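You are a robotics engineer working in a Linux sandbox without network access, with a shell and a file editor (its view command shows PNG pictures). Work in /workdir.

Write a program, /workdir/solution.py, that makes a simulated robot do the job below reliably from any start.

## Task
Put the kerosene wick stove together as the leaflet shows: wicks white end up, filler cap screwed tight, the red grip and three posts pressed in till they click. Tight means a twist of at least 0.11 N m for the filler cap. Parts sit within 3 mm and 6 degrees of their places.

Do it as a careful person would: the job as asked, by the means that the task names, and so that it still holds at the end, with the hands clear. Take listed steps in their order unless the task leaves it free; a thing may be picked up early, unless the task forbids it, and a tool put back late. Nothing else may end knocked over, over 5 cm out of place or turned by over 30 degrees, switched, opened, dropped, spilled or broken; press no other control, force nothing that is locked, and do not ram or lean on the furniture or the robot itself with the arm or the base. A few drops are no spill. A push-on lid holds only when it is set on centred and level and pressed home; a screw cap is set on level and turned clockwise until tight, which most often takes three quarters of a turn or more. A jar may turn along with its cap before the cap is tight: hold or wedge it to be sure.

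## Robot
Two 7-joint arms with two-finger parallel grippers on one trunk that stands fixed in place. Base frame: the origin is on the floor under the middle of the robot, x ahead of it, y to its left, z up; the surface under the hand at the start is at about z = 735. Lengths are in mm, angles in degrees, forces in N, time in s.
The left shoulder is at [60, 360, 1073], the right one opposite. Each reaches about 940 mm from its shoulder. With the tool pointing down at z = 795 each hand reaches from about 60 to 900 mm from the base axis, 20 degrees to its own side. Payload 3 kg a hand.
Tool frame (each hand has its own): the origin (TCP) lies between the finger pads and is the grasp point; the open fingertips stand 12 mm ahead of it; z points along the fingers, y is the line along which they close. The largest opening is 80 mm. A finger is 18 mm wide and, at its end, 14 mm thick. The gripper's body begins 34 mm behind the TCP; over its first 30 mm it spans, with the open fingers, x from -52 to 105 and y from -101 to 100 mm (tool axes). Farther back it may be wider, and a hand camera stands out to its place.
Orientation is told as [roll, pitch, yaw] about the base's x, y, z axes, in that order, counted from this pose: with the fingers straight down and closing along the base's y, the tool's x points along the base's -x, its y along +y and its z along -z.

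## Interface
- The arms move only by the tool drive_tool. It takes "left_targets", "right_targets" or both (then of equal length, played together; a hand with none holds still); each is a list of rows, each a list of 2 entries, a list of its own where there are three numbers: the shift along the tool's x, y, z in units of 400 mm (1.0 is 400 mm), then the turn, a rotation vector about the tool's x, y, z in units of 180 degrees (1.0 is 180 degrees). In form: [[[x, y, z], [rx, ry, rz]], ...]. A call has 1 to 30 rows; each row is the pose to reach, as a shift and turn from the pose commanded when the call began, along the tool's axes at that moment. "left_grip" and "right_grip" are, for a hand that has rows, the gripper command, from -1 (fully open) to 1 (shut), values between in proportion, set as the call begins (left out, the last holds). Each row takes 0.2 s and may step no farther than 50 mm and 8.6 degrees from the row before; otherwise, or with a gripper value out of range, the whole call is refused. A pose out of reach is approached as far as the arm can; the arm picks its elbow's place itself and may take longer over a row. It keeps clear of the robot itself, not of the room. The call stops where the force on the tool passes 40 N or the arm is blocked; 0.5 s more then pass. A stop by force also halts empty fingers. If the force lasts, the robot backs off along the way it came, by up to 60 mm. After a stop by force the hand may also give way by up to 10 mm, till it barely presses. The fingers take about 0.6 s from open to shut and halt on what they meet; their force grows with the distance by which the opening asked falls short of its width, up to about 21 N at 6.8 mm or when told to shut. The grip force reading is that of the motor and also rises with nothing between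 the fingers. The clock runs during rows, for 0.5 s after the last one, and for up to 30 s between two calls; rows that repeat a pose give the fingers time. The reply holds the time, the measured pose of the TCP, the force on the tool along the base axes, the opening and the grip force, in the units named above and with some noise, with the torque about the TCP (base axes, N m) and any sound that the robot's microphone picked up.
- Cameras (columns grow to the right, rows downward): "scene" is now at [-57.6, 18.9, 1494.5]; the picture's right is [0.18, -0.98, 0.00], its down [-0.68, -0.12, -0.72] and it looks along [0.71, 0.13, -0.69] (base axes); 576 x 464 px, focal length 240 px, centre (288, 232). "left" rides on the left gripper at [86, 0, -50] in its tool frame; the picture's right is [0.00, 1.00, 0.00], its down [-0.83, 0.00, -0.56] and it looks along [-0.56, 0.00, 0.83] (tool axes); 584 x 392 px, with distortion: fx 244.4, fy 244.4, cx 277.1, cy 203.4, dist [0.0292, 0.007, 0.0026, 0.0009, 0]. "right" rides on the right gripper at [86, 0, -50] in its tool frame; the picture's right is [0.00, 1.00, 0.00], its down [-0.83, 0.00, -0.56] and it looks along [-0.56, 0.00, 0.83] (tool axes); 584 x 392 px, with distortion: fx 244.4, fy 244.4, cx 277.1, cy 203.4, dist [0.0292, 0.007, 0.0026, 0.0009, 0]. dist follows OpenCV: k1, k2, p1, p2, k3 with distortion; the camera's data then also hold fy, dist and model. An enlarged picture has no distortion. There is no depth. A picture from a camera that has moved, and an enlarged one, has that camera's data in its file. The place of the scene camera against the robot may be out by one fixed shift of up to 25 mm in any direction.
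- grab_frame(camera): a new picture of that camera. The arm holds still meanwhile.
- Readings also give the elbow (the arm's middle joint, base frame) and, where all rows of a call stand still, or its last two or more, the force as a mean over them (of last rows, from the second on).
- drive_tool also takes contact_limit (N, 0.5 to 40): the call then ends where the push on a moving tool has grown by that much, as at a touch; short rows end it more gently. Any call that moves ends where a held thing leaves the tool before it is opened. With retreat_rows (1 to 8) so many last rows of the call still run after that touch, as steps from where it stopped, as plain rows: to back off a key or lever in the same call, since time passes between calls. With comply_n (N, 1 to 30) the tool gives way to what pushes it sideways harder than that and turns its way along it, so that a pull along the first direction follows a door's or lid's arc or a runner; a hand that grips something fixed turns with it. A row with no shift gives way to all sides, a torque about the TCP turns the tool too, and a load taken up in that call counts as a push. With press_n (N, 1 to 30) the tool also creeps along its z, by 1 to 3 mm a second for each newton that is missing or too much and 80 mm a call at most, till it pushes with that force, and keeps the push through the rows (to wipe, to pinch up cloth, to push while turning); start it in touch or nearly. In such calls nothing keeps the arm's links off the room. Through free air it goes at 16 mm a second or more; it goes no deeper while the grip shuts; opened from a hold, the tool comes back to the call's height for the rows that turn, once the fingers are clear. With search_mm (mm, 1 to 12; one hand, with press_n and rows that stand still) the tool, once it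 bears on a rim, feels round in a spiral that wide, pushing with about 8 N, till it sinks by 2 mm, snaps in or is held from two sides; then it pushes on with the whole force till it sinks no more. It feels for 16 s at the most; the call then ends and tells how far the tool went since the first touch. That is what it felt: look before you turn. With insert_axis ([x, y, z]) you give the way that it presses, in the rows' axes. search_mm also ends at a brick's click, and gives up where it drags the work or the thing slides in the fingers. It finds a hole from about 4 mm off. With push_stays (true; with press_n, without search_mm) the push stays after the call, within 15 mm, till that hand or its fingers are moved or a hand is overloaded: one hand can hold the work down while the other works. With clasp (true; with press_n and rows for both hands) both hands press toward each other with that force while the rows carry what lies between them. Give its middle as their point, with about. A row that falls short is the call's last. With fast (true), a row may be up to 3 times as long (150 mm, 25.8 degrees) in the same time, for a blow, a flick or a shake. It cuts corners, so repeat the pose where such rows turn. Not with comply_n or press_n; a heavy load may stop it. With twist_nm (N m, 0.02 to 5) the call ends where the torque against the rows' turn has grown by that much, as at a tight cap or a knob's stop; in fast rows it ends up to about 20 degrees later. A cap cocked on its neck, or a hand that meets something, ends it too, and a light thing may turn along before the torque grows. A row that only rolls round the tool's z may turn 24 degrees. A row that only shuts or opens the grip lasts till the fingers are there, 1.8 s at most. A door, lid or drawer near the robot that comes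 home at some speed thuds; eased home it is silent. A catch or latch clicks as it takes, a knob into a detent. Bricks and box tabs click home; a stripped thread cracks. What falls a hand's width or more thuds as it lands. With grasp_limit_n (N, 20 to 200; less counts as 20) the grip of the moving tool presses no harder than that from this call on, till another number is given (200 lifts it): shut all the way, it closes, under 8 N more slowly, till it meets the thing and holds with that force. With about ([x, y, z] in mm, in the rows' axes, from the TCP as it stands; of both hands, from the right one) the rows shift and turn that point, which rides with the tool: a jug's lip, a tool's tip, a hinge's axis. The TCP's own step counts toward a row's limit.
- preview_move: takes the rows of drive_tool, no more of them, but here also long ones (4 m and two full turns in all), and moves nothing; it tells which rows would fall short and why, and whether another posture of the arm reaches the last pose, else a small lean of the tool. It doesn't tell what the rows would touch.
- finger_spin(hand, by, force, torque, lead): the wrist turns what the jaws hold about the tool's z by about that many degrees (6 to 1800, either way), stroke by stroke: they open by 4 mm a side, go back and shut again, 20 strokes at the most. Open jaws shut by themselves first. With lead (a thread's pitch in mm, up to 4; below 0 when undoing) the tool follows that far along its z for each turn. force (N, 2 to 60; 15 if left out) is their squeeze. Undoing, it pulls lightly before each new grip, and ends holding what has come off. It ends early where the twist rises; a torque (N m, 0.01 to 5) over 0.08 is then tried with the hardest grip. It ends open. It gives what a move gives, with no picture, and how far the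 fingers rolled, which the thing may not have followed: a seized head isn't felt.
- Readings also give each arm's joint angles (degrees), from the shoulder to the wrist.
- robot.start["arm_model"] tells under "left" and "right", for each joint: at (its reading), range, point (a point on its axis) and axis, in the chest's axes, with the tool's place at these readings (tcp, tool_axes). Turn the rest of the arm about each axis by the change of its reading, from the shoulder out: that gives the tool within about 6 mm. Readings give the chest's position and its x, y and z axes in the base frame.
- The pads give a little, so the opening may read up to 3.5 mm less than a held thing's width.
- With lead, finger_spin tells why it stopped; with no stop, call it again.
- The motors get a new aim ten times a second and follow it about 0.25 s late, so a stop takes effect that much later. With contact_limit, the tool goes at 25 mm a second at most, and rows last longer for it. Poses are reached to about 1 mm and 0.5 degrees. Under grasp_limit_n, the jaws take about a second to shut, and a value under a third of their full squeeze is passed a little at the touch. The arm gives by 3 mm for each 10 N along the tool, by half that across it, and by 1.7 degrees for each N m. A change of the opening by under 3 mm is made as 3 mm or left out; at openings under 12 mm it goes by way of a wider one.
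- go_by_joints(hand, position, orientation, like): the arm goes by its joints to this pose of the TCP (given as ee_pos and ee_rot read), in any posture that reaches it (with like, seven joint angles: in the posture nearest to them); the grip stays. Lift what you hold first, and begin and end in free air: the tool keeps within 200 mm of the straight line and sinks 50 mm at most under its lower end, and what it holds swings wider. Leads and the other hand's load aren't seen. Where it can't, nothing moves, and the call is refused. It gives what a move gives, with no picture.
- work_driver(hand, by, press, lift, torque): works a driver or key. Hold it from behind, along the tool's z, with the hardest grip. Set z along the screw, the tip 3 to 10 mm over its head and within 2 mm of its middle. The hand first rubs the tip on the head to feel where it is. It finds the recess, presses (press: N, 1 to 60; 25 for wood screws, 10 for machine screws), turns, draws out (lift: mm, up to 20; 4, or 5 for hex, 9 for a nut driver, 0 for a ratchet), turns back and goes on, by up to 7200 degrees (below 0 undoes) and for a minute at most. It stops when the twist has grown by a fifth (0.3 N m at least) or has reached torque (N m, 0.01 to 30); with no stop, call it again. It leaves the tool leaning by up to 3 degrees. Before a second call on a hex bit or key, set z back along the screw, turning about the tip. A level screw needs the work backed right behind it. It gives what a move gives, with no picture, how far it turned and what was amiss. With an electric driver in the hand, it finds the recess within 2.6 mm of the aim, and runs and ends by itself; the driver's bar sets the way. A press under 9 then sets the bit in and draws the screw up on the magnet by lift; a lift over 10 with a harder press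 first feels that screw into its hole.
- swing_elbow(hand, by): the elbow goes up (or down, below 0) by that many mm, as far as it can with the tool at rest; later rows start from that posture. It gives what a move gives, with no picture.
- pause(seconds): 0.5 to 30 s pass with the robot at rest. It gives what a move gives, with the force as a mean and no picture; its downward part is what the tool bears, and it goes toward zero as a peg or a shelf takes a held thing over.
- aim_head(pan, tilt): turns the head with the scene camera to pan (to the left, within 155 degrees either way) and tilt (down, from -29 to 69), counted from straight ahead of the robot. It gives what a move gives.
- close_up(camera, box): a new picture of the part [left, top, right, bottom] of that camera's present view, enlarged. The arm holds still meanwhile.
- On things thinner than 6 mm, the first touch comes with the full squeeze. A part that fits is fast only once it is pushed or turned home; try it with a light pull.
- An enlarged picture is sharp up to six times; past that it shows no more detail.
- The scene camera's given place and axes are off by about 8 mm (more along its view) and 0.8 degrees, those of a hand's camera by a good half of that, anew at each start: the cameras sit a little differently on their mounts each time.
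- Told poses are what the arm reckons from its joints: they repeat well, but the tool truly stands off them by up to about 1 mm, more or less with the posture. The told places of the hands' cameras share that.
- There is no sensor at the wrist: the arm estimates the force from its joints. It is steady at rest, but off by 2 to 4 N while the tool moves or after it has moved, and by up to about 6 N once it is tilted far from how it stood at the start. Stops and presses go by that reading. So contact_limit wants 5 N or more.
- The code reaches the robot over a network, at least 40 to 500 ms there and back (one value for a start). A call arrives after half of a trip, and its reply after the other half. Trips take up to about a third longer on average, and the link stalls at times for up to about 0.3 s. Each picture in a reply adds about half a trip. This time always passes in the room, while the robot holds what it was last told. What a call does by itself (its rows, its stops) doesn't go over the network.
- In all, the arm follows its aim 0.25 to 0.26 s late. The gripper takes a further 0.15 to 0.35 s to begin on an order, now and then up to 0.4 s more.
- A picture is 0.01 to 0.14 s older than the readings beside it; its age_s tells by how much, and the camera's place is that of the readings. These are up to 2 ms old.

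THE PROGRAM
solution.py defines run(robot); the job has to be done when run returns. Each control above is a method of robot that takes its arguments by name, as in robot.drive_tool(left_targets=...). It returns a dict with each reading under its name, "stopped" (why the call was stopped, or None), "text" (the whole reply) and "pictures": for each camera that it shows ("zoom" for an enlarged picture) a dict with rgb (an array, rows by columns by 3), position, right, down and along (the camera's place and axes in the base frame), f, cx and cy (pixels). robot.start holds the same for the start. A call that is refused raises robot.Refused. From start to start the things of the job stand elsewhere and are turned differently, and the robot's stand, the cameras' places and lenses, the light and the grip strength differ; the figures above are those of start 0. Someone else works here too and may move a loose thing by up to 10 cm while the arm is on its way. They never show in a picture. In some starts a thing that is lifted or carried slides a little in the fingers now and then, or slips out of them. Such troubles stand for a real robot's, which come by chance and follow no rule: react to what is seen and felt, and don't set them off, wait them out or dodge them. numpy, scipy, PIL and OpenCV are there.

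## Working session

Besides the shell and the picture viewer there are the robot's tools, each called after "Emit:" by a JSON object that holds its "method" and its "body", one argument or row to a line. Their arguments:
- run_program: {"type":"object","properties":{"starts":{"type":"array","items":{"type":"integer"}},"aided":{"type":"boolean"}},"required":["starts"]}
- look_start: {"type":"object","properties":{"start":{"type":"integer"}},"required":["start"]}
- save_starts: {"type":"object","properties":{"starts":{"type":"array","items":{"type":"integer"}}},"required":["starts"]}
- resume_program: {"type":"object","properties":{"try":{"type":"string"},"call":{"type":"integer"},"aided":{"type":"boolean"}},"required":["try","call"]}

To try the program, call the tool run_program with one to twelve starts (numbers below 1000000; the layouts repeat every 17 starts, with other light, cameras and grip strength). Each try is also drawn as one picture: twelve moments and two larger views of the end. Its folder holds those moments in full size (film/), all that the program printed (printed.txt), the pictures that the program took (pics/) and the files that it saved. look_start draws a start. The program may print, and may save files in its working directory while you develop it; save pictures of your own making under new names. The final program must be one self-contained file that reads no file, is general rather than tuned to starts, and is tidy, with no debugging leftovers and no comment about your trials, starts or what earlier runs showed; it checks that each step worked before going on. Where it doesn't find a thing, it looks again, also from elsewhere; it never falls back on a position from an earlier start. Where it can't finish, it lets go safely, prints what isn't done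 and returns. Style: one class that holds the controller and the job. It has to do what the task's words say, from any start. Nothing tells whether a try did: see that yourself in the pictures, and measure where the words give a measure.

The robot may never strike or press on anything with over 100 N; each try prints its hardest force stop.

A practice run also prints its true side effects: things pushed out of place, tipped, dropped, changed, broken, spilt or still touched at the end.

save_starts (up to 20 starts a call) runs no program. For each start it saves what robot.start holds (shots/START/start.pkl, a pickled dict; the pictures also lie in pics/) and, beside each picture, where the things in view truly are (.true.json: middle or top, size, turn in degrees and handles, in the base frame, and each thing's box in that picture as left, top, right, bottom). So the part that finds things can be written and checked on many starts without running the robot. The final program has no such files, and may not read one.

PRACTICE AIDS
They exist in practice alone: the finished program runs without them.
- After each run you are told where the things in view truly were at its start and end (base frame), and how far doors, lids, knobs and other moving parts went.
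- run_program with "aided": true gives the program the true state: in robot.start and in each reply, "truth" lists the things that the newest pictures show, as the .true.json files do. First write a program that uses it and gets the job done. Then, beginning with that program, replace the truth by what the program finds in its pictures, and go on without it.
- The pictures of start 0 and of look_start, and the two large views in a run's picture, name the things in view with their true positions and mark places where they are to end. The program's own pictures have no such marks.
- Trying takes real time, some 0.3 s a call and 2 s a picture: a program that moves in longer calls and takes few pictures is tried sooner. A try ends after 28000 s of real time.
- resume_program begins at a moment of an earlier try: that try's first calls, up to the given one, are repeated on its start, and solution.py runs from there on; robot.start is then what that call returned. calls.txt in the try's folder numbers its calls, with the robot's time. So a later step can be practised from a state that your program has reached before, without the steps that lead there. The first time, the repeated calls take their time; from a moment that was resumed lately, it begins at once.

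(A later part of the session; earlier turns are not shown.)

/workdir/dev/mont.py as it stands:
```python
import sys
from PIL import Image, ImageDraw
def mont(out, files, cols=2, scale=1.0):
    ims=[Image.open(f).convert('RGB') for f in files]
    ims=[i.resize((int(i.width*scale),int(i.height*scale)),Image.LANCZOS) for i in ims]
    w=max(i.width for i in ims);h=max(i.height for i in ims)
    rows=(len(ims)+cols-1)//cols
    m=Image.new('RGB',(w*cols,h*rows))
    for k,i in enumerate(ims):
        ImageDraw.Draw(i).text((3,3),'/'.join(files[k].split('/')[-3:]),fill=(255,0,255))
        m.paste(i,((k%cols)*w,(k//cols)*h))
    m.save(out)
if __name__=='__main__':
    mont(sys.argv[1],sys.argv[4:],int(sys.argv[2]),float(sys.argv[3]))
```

View /workdir/tmp/a.png

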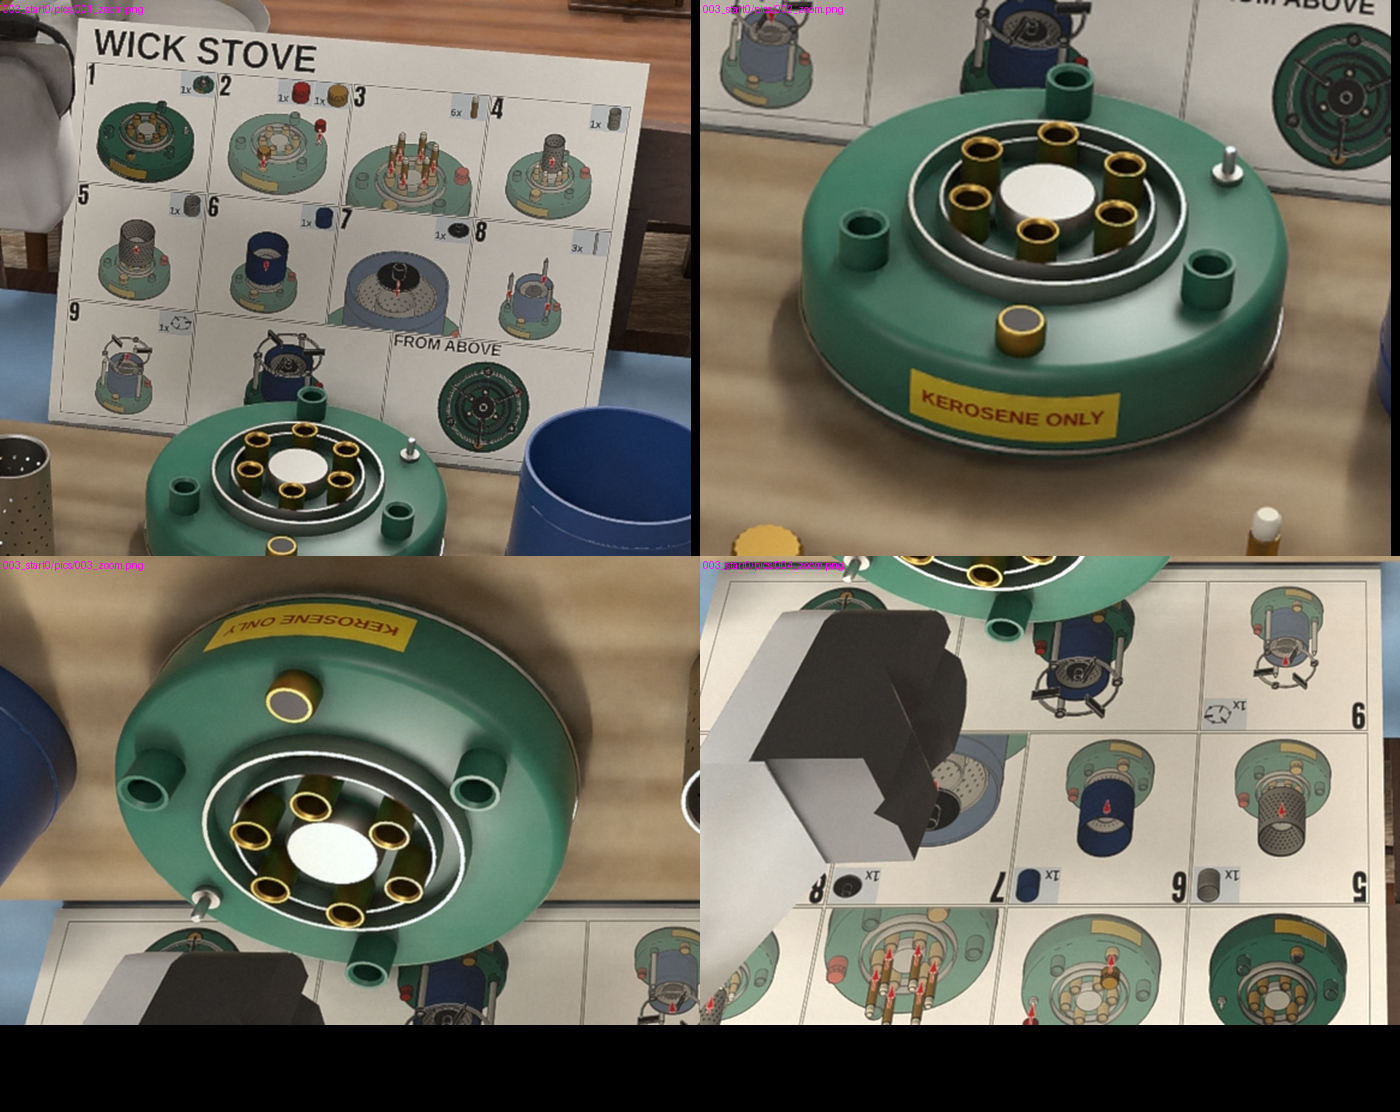

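View /workdir/tmp/b.png

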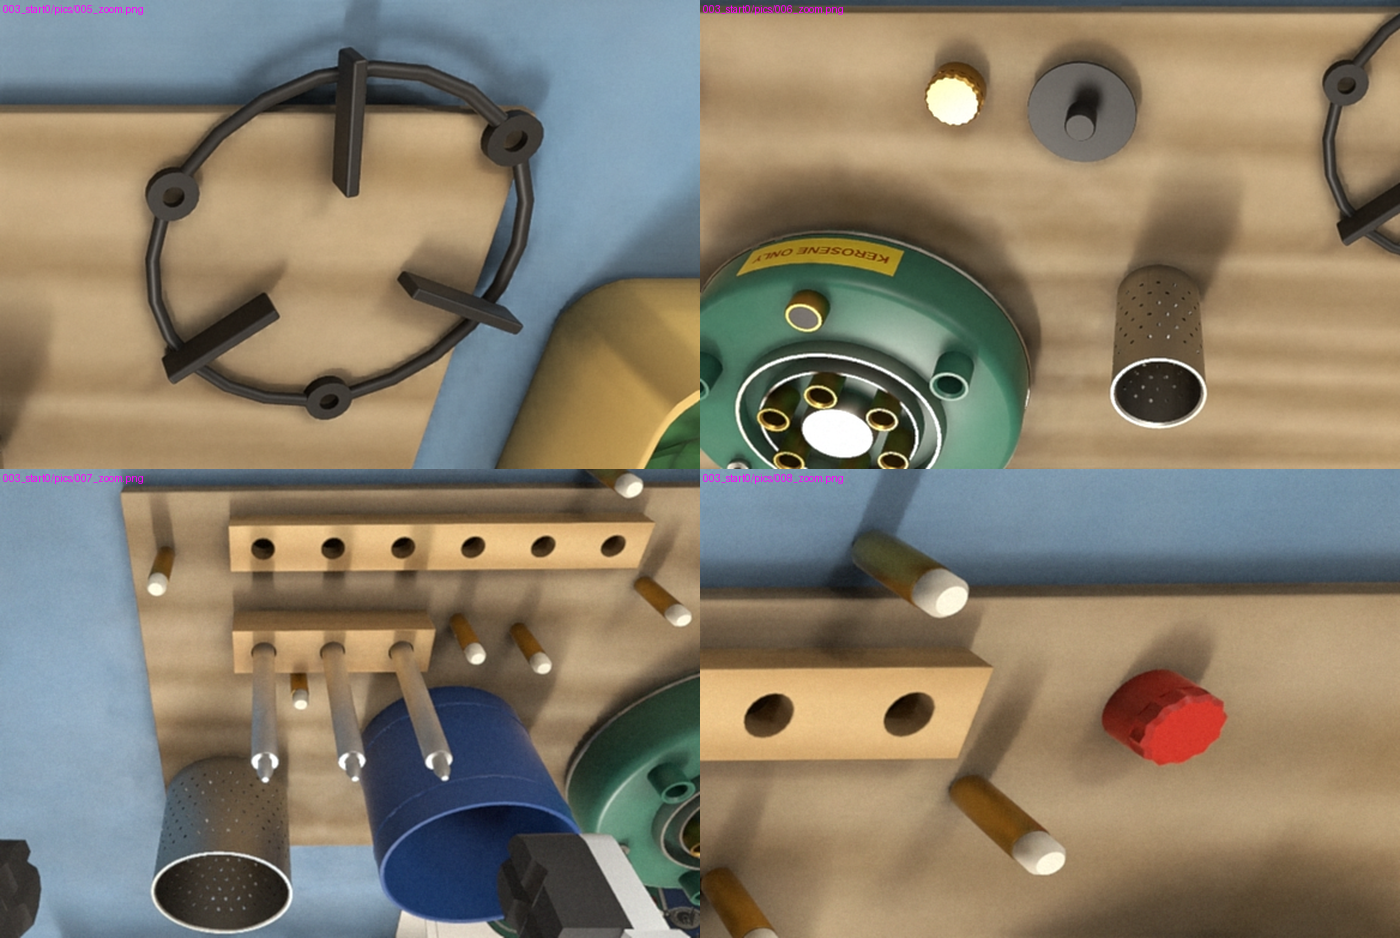

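```bash
cd /workdir; cat > dev/sheet.py <<'E'
import pickle,sys,numpy as np
from PIL import Image, ImageDraw
ss=[int(a) for a in sys.argv[2:]]
m=Image.new('RGB',(584*2+300,392*len(ss)))
for k,s in enumerate(ss):
    d=pickle.load(open(f'shots/{s}/start.pkl','rb'))['pictures']
    l=Image.fromarray(d['left']['rgb']).rotate(180); r=Image.fromarray(d['right']['rgb']).rotate(180)
    ImageDraw.Draw(l).text((3,3),str(s),fill=(255,0,255))
    m.paste(l,(0,392*k)); m.paste(r,(584,392*k)); m.paste(Image.fromarray(d['scene']['rgb']).crop((140,40,440,432)),(1168,392*k))
m.save(sys.argv[1])
E
python3 dev/sheet.py tmp/a.png 2 4 6; python3 dev/sheet.py tmp/b.png 8 11 12
```

```text
(no output)
```

View /workdir/tmp/a.png

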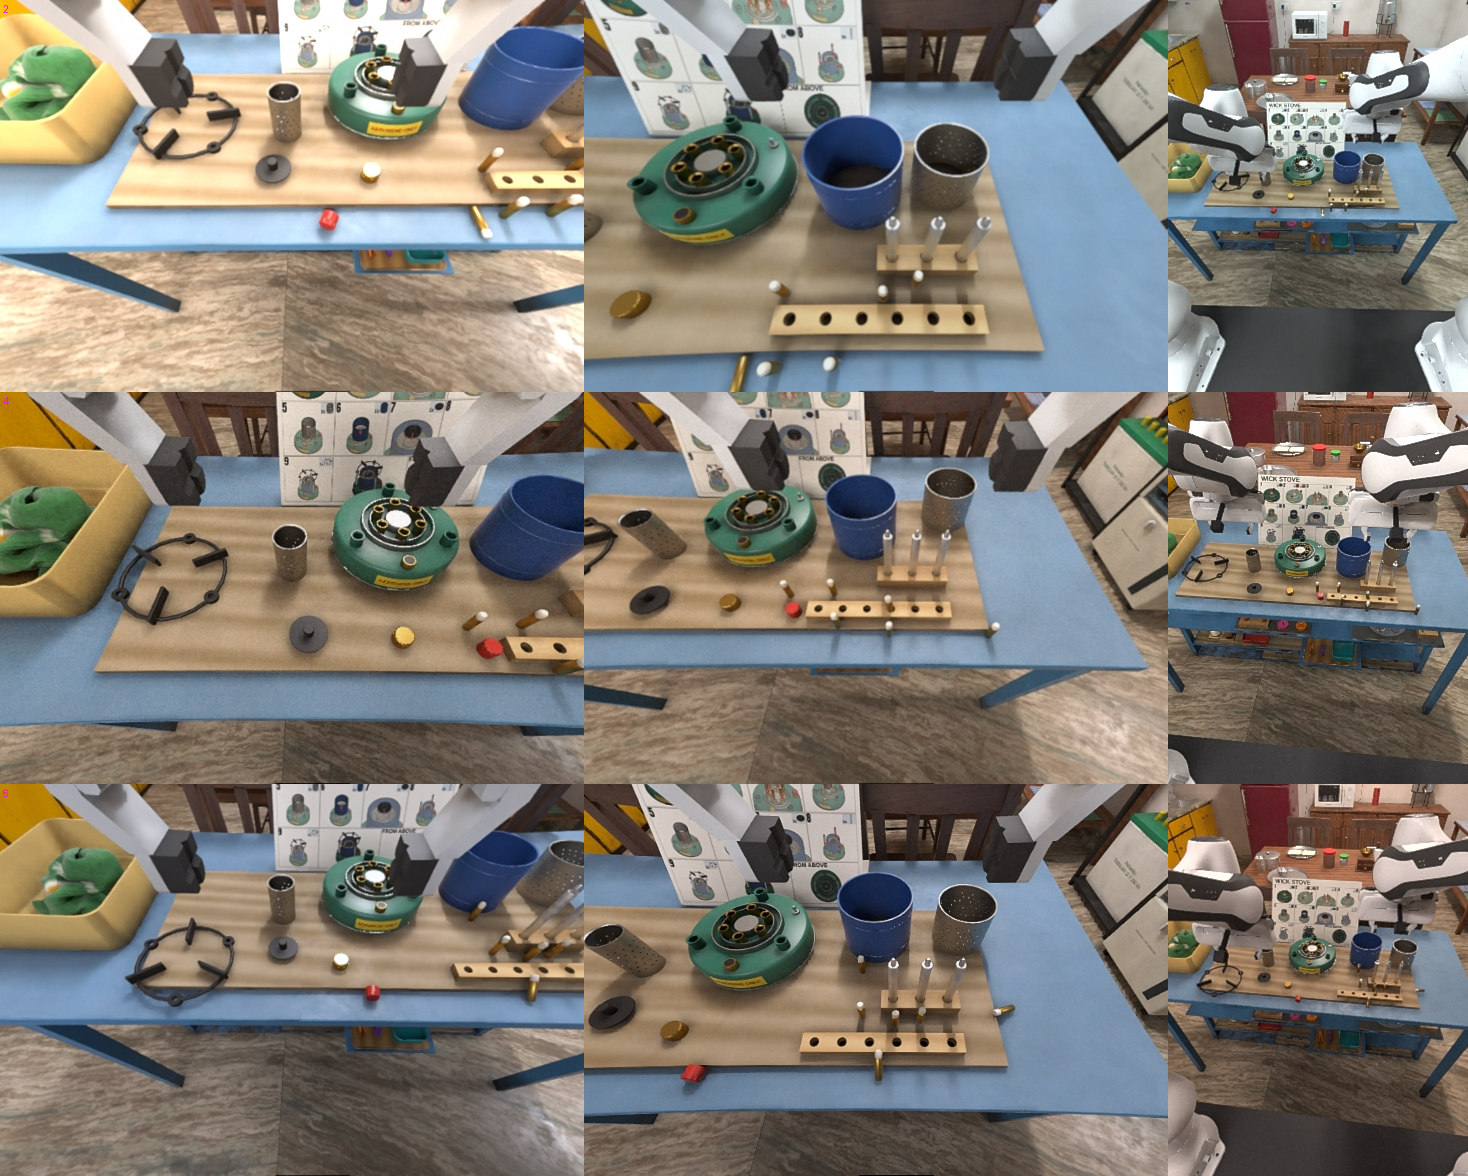

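View /workdir/tmp/b.png

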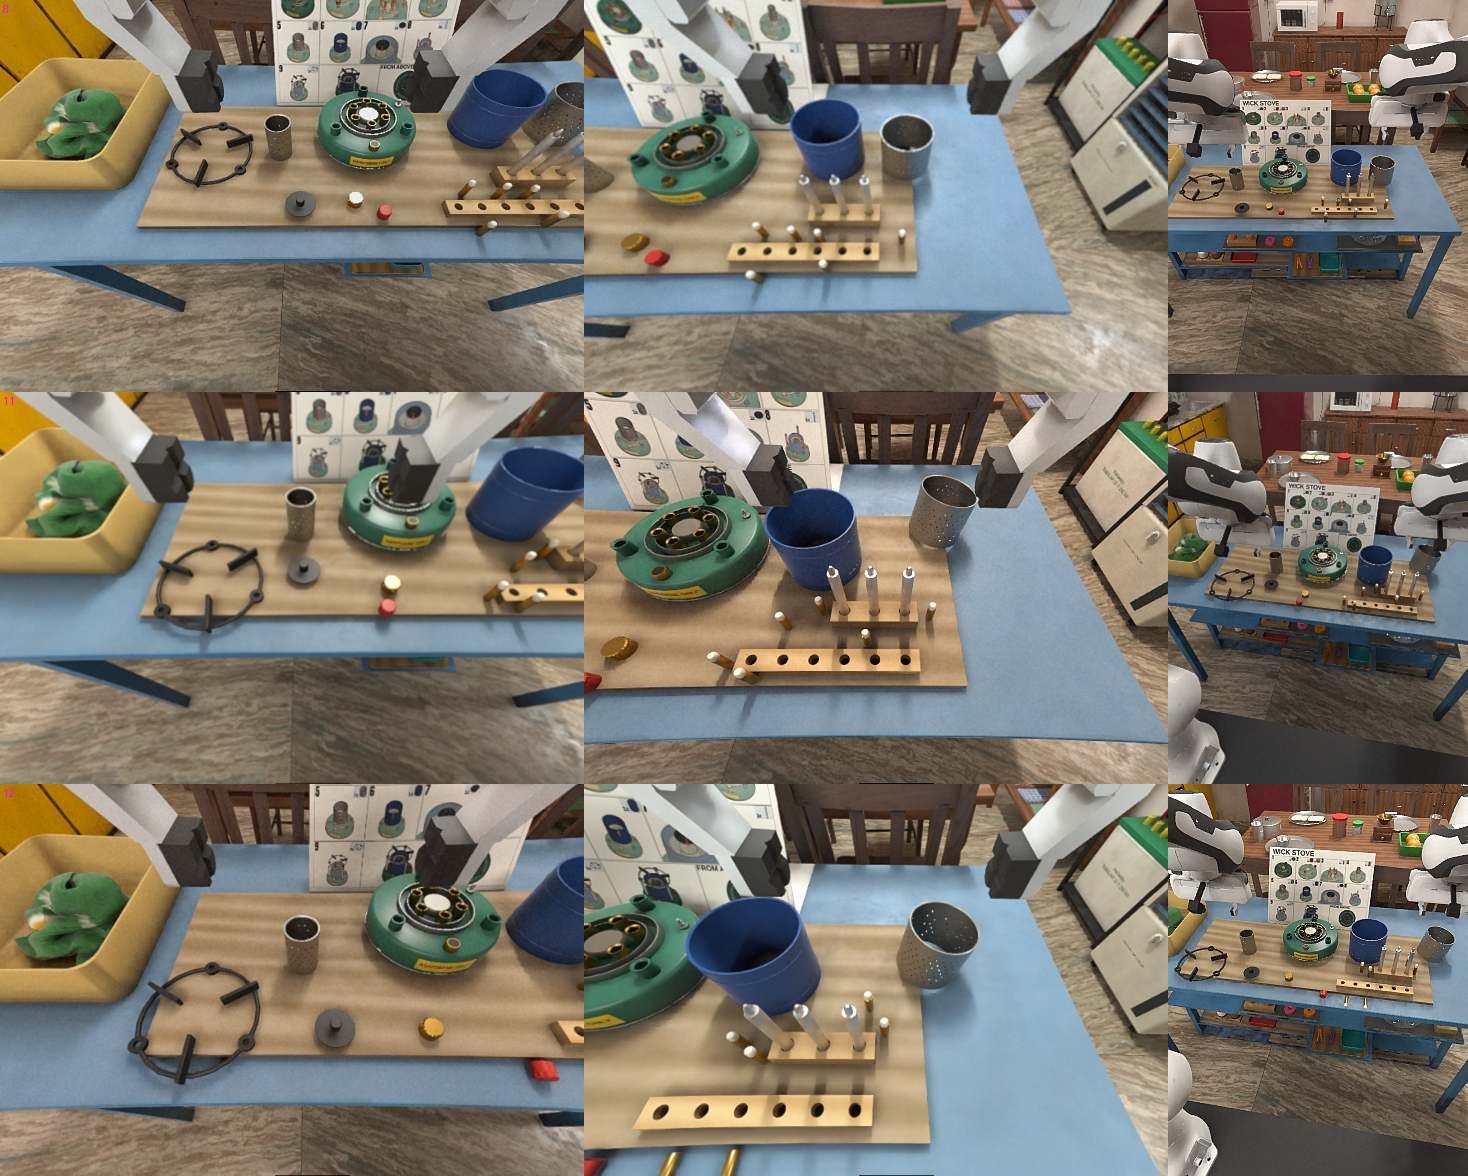

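```bash
cd /workdir; cat > dev/lib.py <<'E'
import numpy as np, time, pickle, os
from scipy.spatial.transform import Rotation as Rot
R0=np.diag([-1.,1.,-1.])
def rpy(r,p,y): return Rot.from_euler('xyz',[r,p,y],degrees=True).as_matrix()@R0
def to_rpy(R): return Rot.from_matrix(R@R0).as_euler('xyz',degrees=True)
def unit(v): v=np.asarray(v,float); return v/np.linalg.norm(v)
CAMP=np.array([86.,0,-50.])
CAMR=np.array([[0,1,0],[-0.8269,0,-0.5623],[-0.5623,0,0.8269]]).T
class Bot:
    def __init__(s,robot):
        s.r=robot; s.last=robot.start; s.log=[]
    def pose(s,h):
        return np.array(s.last[h+'_ee_pos'],float), rpy(*s.last[h+'_ee_rot'])
    def call(s,name,**k):
        t=time.time()
        r=getattr(s.r,name)(**k)
        if 'left_ee_pos' in r: s.last=r
        s.dt=time.time()-t
        return r
    def rows(s,h,p,R,step=45,turn=8,hold=0):
        p0,Rc=s.pose(h)
        d=Rc.T@(np.asarray(p,float)-p0); w=Rot.from_matrix(Rc.T@R).as_rotvec(degrees=True)
        n=max(1,int(np.ceil(np.linalg.norm(d)/step)),int(np.ceil(np.linalg.norm(w)/turn)))
        rows=[[(d*(i+1)/n/400).tolist(),(w*(i+1)/n/180).tolist()] for i in range(n)]
        return rows+[rows[-1]]*hold
    def move(s,h,p,R=None,grip=None,step=45,turn=8,hold=0,**k):
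        if R is None: R=s.pose(h)[1]
        while True:
            rows=s.rows(h,p,R,step,turn,hold)
            a={h+'_targets':rows[:30]}
            if grip is not None: a[h+'_grip']=grip
            r=s.call('drive_tool',**a,**k)
            if len(rows)<=30 or r['stopped']: break
        q,Q=s.pose(h)
        print('move',h,np.round(p,1),np.round(to_rpy(R),1),'err',np.round(q-p,1),np.round(Rot.from_matrix(Q@R.T).as_rotvec(degrees=True),2),'F',r[h+'_ft_force'],'op',r[h+'_opening'],'t',r['time_s'],'real %.1f'%s.dt,r['stopped'],list(r.get('pictures',{})))
        return r
    def zoom(s,cam,box,tag=''):
        r=s.call('close_up',camera=cam,box=[float(b) for b in box]); p=r['pictures']['zoom']
        s.log.append(dict(tag=tag,cam=cam,pic=p,state={k:v for k,v in s.last.items() if k not in('pictures','text')}))
        return p
    def frame(s,cam,tag=''):
        r=s.call('grab_frame',camera=cam); p=r['pictures'][cam]
        s.log.append(dict(tag=tag,cam=cam,pic=p,state={k:v for k,v in s.last.items() if k not in('pictures','text')}))
        return p
    def save(s,name='log.pkl'): pickle.dump(s.log,open(name,'wb'))
E
cat > solution.py <<'E'
import sys,os
sys.path.insert(0,'/workdir/dev')
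from lib import *
def run(robot):
    print(os.getcwd())
    b=Bot(robot)
    r=b.move('right',[450,-100,1100],rpy(0,0,0)); print(r['text']); print([k for k in r])
    r=b.move('left',[450,330,1150],rpy(0,0,0))
    b.call('aim_head',pan=-12,tilt=35)
    p=b.frame('scene')
    b.zoom('scene',[218,170,358,282])
    r=b.move('right',[450,-100,1100],rpy(0,0,90))
    b.zoom('scene',[218,170,358,282])
    r=b.move('right',[450,-100,1100],rpy(0,0,0))
    r=b.move('left',[450,330,1150],rpy(0,0,-90))
    r=b.move('left',[450,200,1150],rpy(0,-55,-90))
    b.frame('left')
    b.zoom('left',[127,50,427,350])
    r=b.move('right',[450,-100,1100],rpy(0,0,90))
    b.zoom('left',[127,50,427,350])
    r=b.move('right',[450,-100,1100],rpy(0,0,90),grip=1,hold=4)
    b.zoom('left',[127,50,427,350])
    r=b.move('right',[450,-100,1100],rpy(0,0,-90))
    b.zoom('left',[127,50,427,350])
    b.frame('right')
    r=b.move('right',[450,-100,1100],rpy(0,0,-90),grip=0,hold=4)
    b.frame('right')
    b.save()
E
```

```text
(no output)
```

Emit:
{"method": "run_program", "body": {
  "starts": [0]
}}

```text
start 0: the program ran to its end; ended at 32 s after 21 calls; force stops 0; side effects: none; picture: runs/004_start0/film.png
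truly, at the start (base frame, mm): wick tube middle [691.0, -17.0, 770.0], turned -178.0 degrees; wick tube middle [615.0, -67.0, 758.0], turned 42.0 degrees; wick tube middle [726.0, -90.0, 770.0], turned 87.0 degrees; wick tube middle [718.0, -133.0, 770.0], turned 162.0 degrees; wick tube middle [667.0, -326.0, 770.0], turned 119.0 degrees; wick tube middle [754.0, -241.0, 770.0], turned -4.0 degrees; narrow pierced sleeve middle [807.0, 280.0, 789.0], turned -90.0 degrees; wide pierced sleeve middle [899.0, -297.0, 792.0], turned -115.0 degrees; burner drum middle [842.0, -125.0, 801.0], turned -90.0 degrees; flame spreader middle [677.0, 240.0, 760.0], turned -90.0 degrees; pan support middle [692.0, 456.0, 757.0], turned -80.0 degrees; filler cap middle [667.0, 175.0, 756.0], turned 166.0 degrees; wick raiser grip middle [662.0, 28.0, 757.0], turned -114.0 degrees; stove post middle [727.0, -175.0, 814.0], turned -90.0 degrees; stove post middle [727.0, -220.0, 814.0], turned -90.0 degrees; stove post middle [727.0, -265.0, 814.0], turned -90.0 degrees
truly, at the end (base frame, mm): wick tube middle [691.0, -17.0, 770.0], turned -178.0 degrees; wick tube middle [615.0, -67.0, 758.0], turned 42.0 degrees; wick tube middle [726.0, -90.0, 770.0], turned 87.0 degrees; wick tube middle [718.0, -133.0, 770.0], turned 162.0 degrees; wick tube middle [667.0, -326.0, 770.0], turned 119.0 degrees; wick tube middle [754.0, -241.0, 770.0], turned -4.0 degrees; narrow pierced sleeve middle [807.0, 280.0, 789.0], turned -90.0 degrees; wide pierced sleeve middle [899.0, -297.0, 792.0], turned -115.0 degrees; burner drum middle [842.0, -125.0, 801.0], turned -90.0 degrees; flame spreader middle [677.0, 240.0, 760.0], turned -90.0 degrees; pan support middle [692.0, 456.0,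 757.0], turned -80.0 degrees; filler cap middle [667.0, 175.0, 756.0], turned 166.0 degrees; wick raiser grip middle [662.0, 28.0, 757.0], turned -114.0 degrees; stove post middle [727.0, -175.0, 814.0], turned -90.0 degrees; stove post middle [727.0, -220.0, 814.0], turned -90.0 degrees; stove post middle [727.0, -265.0, 814.0], turned -90.0 degrees
ve right [ 450 -100 1100] [0. 0. 0.] err [-0.9  0.  -0.2] [-0.1 -0.2 -0. ] F [0.3, 1.5, 0.1] op 80.0 t 1.8 real 4.6 None []
time_s: 1.8
left_ee_pos: [579.7, 276.1, 1099.2]
left_ee_rot: [0.0, 0.1, 0.0]
left_ft_force: [-1.0, -2.1, 0.3]
left_wrist_torque: [0.17, -0.11, 0.04]
left_opening: 80.0
left_finger_force: 0.0
left_joint angles: [5.4, -4.8, 3.6, 119.9, 0.3, 64.9, 8.9]
left_elbow: [115.1, 349.9, 1395.1]
right_ee_pos: [449.1, -100.0, 1099.8]
right_ee_rot: [-0.1, -0.2, 0.0]
right_ft_force: [0.3, 1.5, 0.1]
right_wrist_torque: [-0.03, 0.01, 0.07]
right_opening: 80.0
right_finger_force: 0.1
right_joint angles: [16.0, -15.6, 16.6, 130.7, 4.7, 64.3, 30.0]
right_elbow: [45.0, -340.0, 1399.0]
right joints allow a turn about the tool's z of: [90.0, -240.0]
chest position: [-0.1, -0.2, 1073.0]
chest axes: [[1.0, 0.0, 0.0], [0.0, 1.0, 0.0002], [0.0, -0.0002, 1.0]]
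head pan, tilt: [10.1, 43.6]
['stopped', 'text', 'time_s', 'left_ee_pos', 'left_ee_rot', 'left_ft_force', 'left_wrist_torque', 'left_opening', 'left_finger_force', 'left_joint angles', 'left_elbow', 'right_ee_pos', 'right_ee_rot', 'right_ft_force', 'right_wrist_torque', 'right_opening', 'right_finger_force', 'right_joint angles', 'right_elbow', "right joints allow a turn about the tool's z of", 'chest position', 'chest axes', 'head pan, tilt', 'pictures']
move left [ 450  330 1150] [0. 0. 0.] err [-0.2  0.3 -1. ] [ 0.  -0.1  0. ] F [2.5, -0.8, -0.1] op 80.0 t 3.4 real 3.6 None []
move right [ 450 -100 1100] [ 0.  0. 90.] err [-0.2 -0.1 -0.3] [-0.1  0.1  0.3] F [0.1, 0.7, 0.7] op 80.0 t 8.6 real 4.8 None []
move right [ 450 -100 1100] [0. 0. 0.] err [-0.1  0.2  0.2] [-0.  -0.1 -0.3] F [0.2, 1.7, 0.6] op 80.0 t 12.1 real 6.9 None []
move left [ 450  330 1150] [  0.   0. -90.] err [-0.6  0.2  0.4] [-0.1 -0.1 -0.2] F [-0.6, -0.9, -1.2] op 80.0 t 15.2 real 7.1 None []
move left [ 450  200 1150] [  0. -55. -90.] err [ 0.7 -0.1 -0.2] [ 0.3  -0.17  0.45] F [2.1, 2.3, 0.2] op 80.0 t 17.4 real 4.7 None []
move right [ 450 -100 1100] [ 0.  0. 90.] err [0.6 0.2 0.1] [-0.   0.1  0.2] F [1.4, 2.0, 1.5] op 80.0 t 21.3 real 7.8 None []
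move right [ 450 -100 1100] [ 0.  0. 90.] err [-0.4 -0.3  0.3] [0.  0.1 0. ] F [1.2, 1.6, 0.8] op 0.0 t 23.4 real 4.1 None []
move right [ 450 -100 1100] [  0.   0. -90.] err [ 0.1  0.  -0.2] [ 0.1 -0.3 -0.3] F [-0.2, 1.0, 0.4] op 0.0 t 29.1 real 10.2 None []
move right [ 450 -100 1100] [  0.   0. -90.] err [ 0.1  0.1 -0.4] [ 0.1 -0.3 -0. ] F [0.0, 0.8, 0.4] op 40.0 t 31.5 real 2.2 None []
```

```bash
cd /workdir; ls runs/004_start0 runs/004_start0/pics; head -3 runs/004_start0/printed.txt; python3 dev/mont.py tmp/a.png 3 1 runs/004_start0/pics/00[2-9]_*.png runs/004_start0/pics/010*.png
```

```text
runs/004_start0:
calls.txt
film
film.png
log.pkl
pics
printed.txt
solution.py

runs/004_start0/pics:
000_left.json
000_left.png
000_right.json
000_right.png
000_scene.json
000_scene.png
004_scene.json
004_scene.png
005_zoom.json
005_zoom.png
007_zoom.json
007_zoom.png
013_left.json
013_left.png
014_zoom.json
014_zoom.png
016_zoom.json
016_zoom.png
019_zoom.json
019_zoom.png
022_zoom.json
022_zoom.png
023_right.json
023_right.png
025_right.json
025_right.png
/workdir/runs/004_start0
move right [ 450 -100 1100] [0. 0. 0.] err [-0.9  0.  -0.2] [-0.1 -0.2 -0. ] F [0.3, 1.5, 0.1] op 80.0 t 1.8 real 4.6 None []
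time_s: 1.8Traceback (most recent call last):
  File "/workdir/dev/mont.py", line 14, in <module>
    mont(sys.argv[1],sys.argv[4:],int(sys.argv[2]),float(sys.argv[3]))
    ~~~~^^^^^^^^^^^^^^^^^^^^^^^^^^^^^^^^^^^^^^^^^^^^^^^^^^^^^^^^^^^^^^
  File "/workdir/dev/mont.py", line 4, in mont
    ims=[Image.open(f).convert('RGB') for f in files]
         ~~~~~~~~~~^^^
    fp = builtins.open(filename, "rb")
FileNotFoundError: [Errno 2] No such file or directory: 'runs/004_start0/pics/010*.png'
```

View /workdir/tmp/a.png

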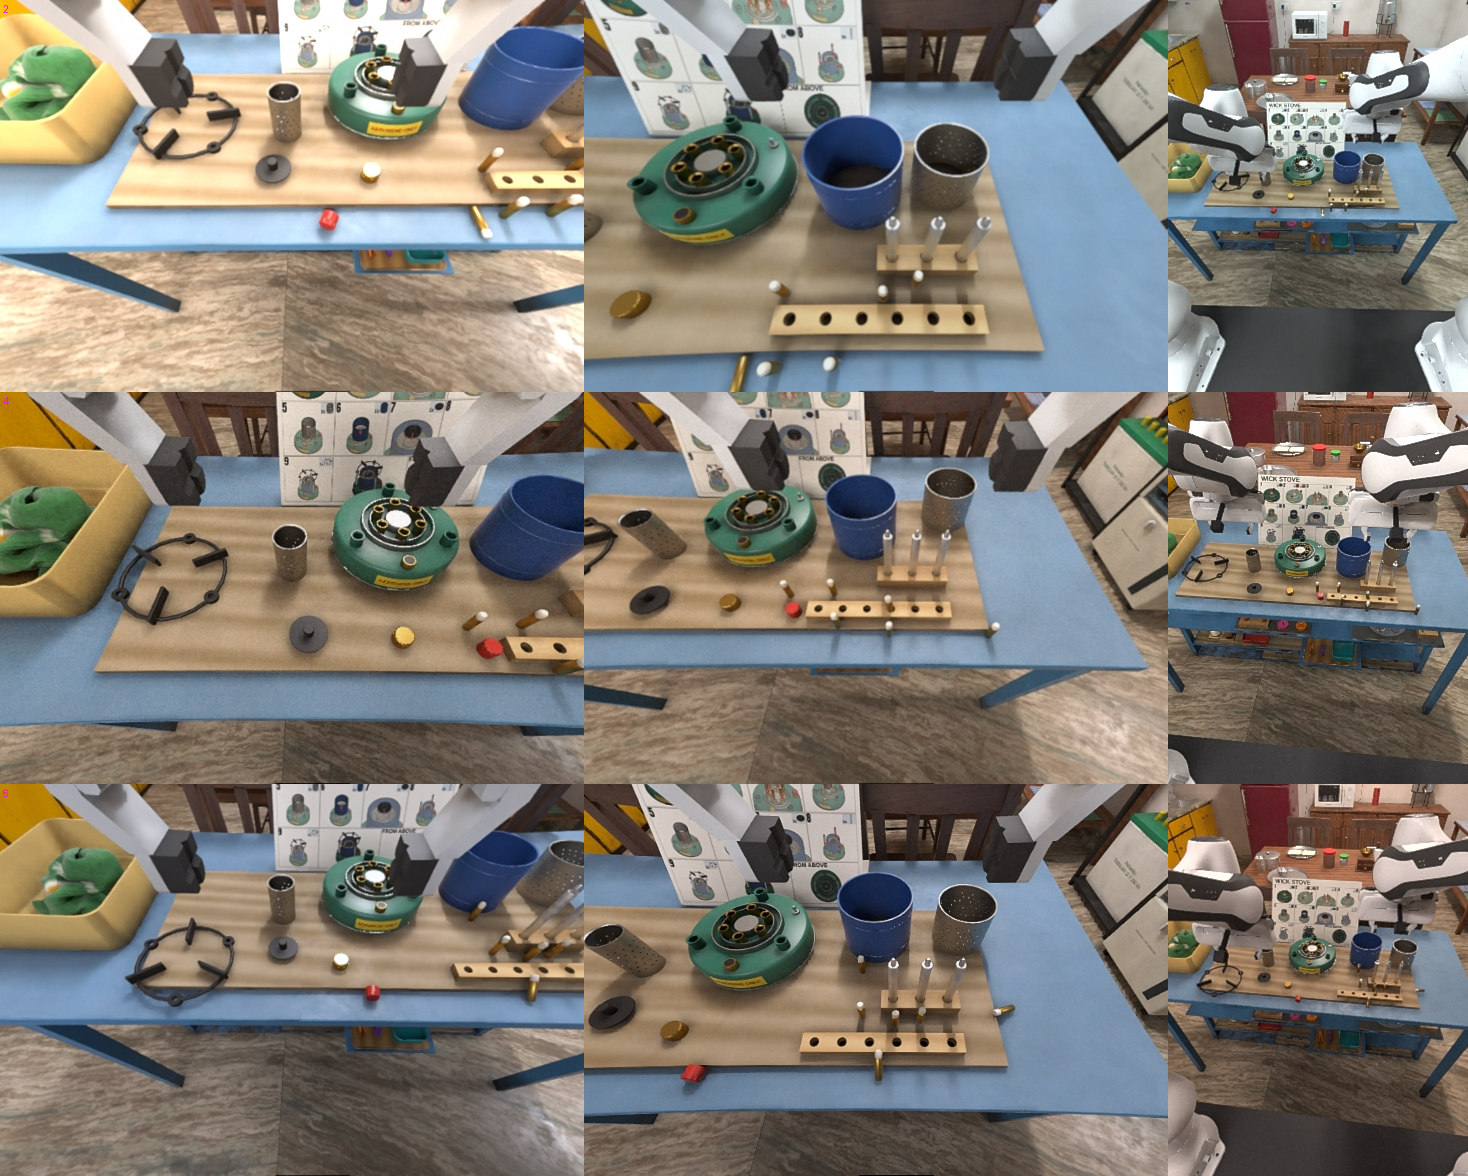

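```bash
cd /workdir; rm tmp/*.png; python3 dev/mont.py tmp/a.png 3 1 $(ls runs/004_start0/pics/*.png | tail -9)
```

```text
(no output)
```

View /workdir/tmp/a.png

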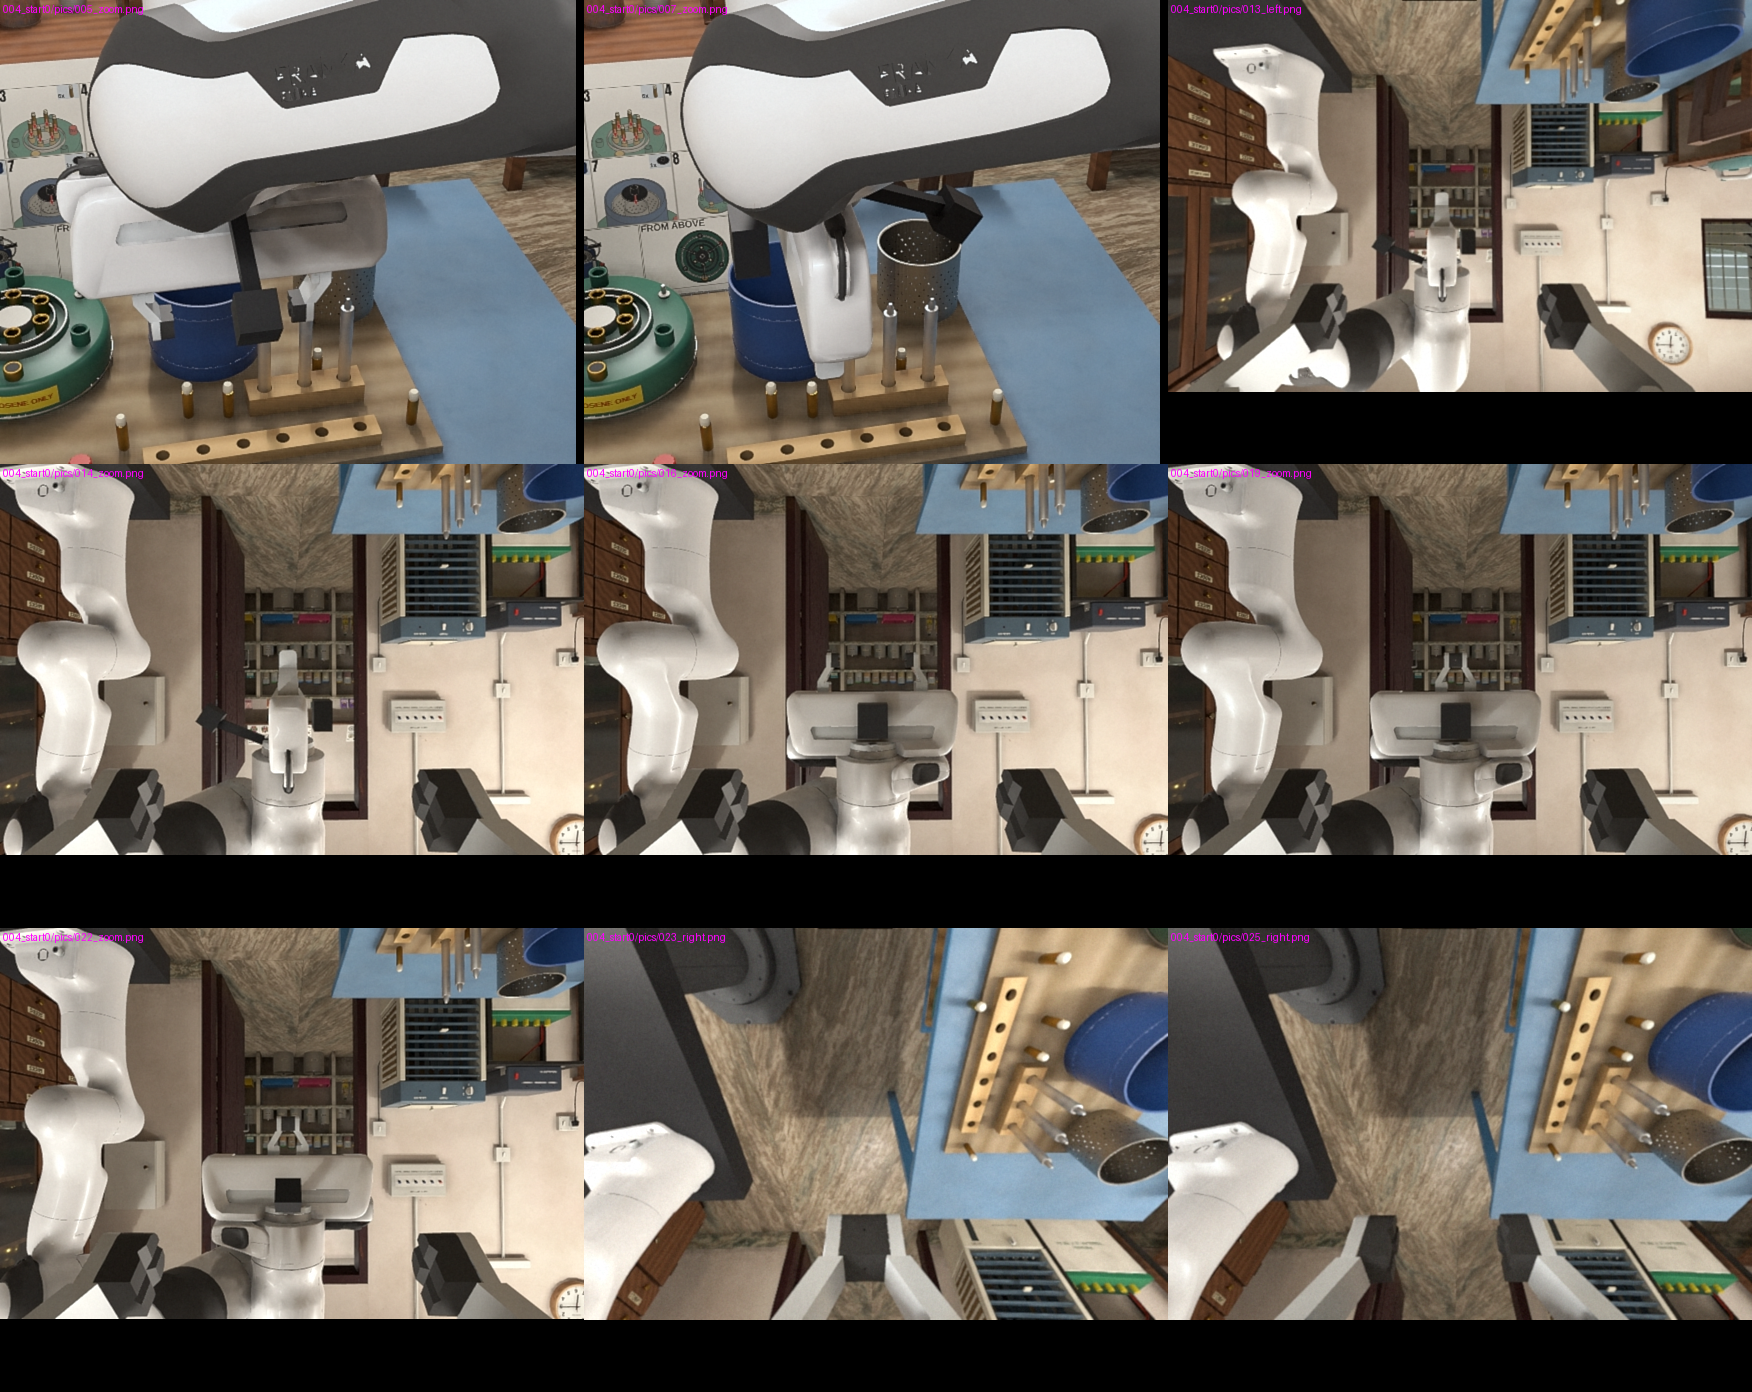

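```bash
cd /workdir; cat >> dev/lib.py <<'E'
def project(pic,P):
    P=np.atleast_2d(np.asarray(P,float))-pic['position']
    z=P@pic['along']; x=P@pic['right']/z; y=P@pic['down']/z
    if 'dist' in pic:
        k1,k2,p1,p2,k3=pic['dist']; r2=x*x+y*y; k=1+k1*r2+k2*r2**2+k3*r2**3
        x,y=x*k+2*p1*x*y+p2*(r2+2*x*x), y*k+p1*(r2+2*y*y)+2*p2*x*y
    return np.stack([pic['f']*x+pic['cx'],pic.get('fy',pic['f'])*y+pic['cy']],1)
def ray(pic,uv):
    uv=np.atleast_2d(np.asarray(uv,float))
    x=(uv[:,0]-pic['cx'])/pic['f']; y=(uv[:,1]-pic['cy'])/pic.get('fy',pic['f'])
    if 'dist' in pic:
        k1,k2,p1,p2,k3=pic['dist']; x0,y0=x,y
        for _ in range(10):
            r2=x*x+y*y; k=1+k1*r2+k2*r2**2+k3*r2**3
            x,y=(x0-2*p1*x*y-p2*(r2+2*x*x))/k,(y0-p1*(r2+2*y*y)-2*p2*x*y)/k
    d=x[:,None]*pic['right']+y[:,None]*pic['down']+pic['along']
    return d/np.linalg.norm(d,axis=1,keepdims=True)
def onplane(pic,uv,z):
    d=ray(pic,uv); return pic['position']+d*((z-pic['position'][2])/d[:,2])[:,None]
def campic(b,h):
    p,R=b.pose(h); s=b.r.start['pictures'][h]; C=R@CAMR
    return dict(position=p+R@CAMP,right=C[:,0],down=C[:,1],along=C[:,2],f=s['f'],cx=s['cx'],cy=s['cy'])
def zoom_at(b,h,P,half,tag=''):
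    c=campic(b,h); u,v=project(c,P)[0]; d=(np.asarray(P)-c['position'])@c['along']
    w=c['f']*half/d; hh=w*392/584
    return b.zoom(h,[u-w,v-hh,u+w,v+hh],tag)
def look(b,h,P,dist,R):
    C=R@CAMR; return b.move(h,np.asarray(P,float)-dist*C[:,2]-R@CAMP,R)
E
cat > solution.py <<'E'
import sys,os
sys.path.insert(0,'/workdir/dev')
from lib import *
def run(robot):
    b=Bot(robot)
    b.zoom('scene',[268,143,318,183],'leaf');b.zoom('scene',[305,148,355,188],'leaf')
    T=np.array([450,-100,1100.])
    b.move('right',T,rpy(0,0,0))
    b.move('left',[450,230,1150],rpy(0,-55.8,-90))
    b.move('left',[450,170,1100+43],rpy(0,-55.8,-90))
    zoom_at(b,'left',T+[0,0,80],190,'gside')
    b.move('right',T,rpy(0,0,90),grip=0)
    zoom_at(b,'left',T+[0,0,80],190,'gfront')
    zoom_at(b,'left',T+[0,0,15],62,'gfinger')
    b.move('right',T,rpy(0,0,55),grip=-1)
    zoom_at(b,'left',T+[0,0,15],62,'gfinger2')
    b.zoom('right',[380,270,480,370],'own')
    b.move('right',[450,-300,1100],rpy(0,0,0))
    b.move('left',[500,230,1100],rpy(0,0,0))
    K=np.array([832,100,810.])
    for o in [(0,0,0),(0,0,50),(0,0,-50),(0,20,0),(0,-20,0)]:
        look(b,'left',K,260,rpy(*o)); zoom_at(b,'left',K,160,'tank')
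    look(b,'left',[950,100,920],350,rpy(0,-30,0)); b.frame('left','leaf')
    zoom_at(b,'left',[950,100,920],240,'leaf')
    for o in [(0,-20,0),(0,20,0)]:
        look(b,'left',[740,250,780],260,rpy(*o)); zoom_at(b,'left',[740,250,780],160,'small')
        look(b,'left',[692,456,760],260,rpy(*o)); zoom_at(b,'left',[692,456,760],160,'pan')
    b.move('left',[500,330,1100],rpy(0,0,0))
    for o in [(0,-20,0),(0,20,0)]:
        look(b,'right',[700,-200,800],300,rpy(*o)); zoom_at(b,'right',[700,-200,800],190,'posts')
        look(b,'right',[870,-200,800],330,rpy(*o)); zoom_at(b,'right',[870,-200,800],190,'drum')
    look(b,'right',[680,0,770],180,rpy(0,-35,0)); zoom_at(b,'right',[680,0,770],70,'wick')
    b.save()
E
```

```text
(no output)
```

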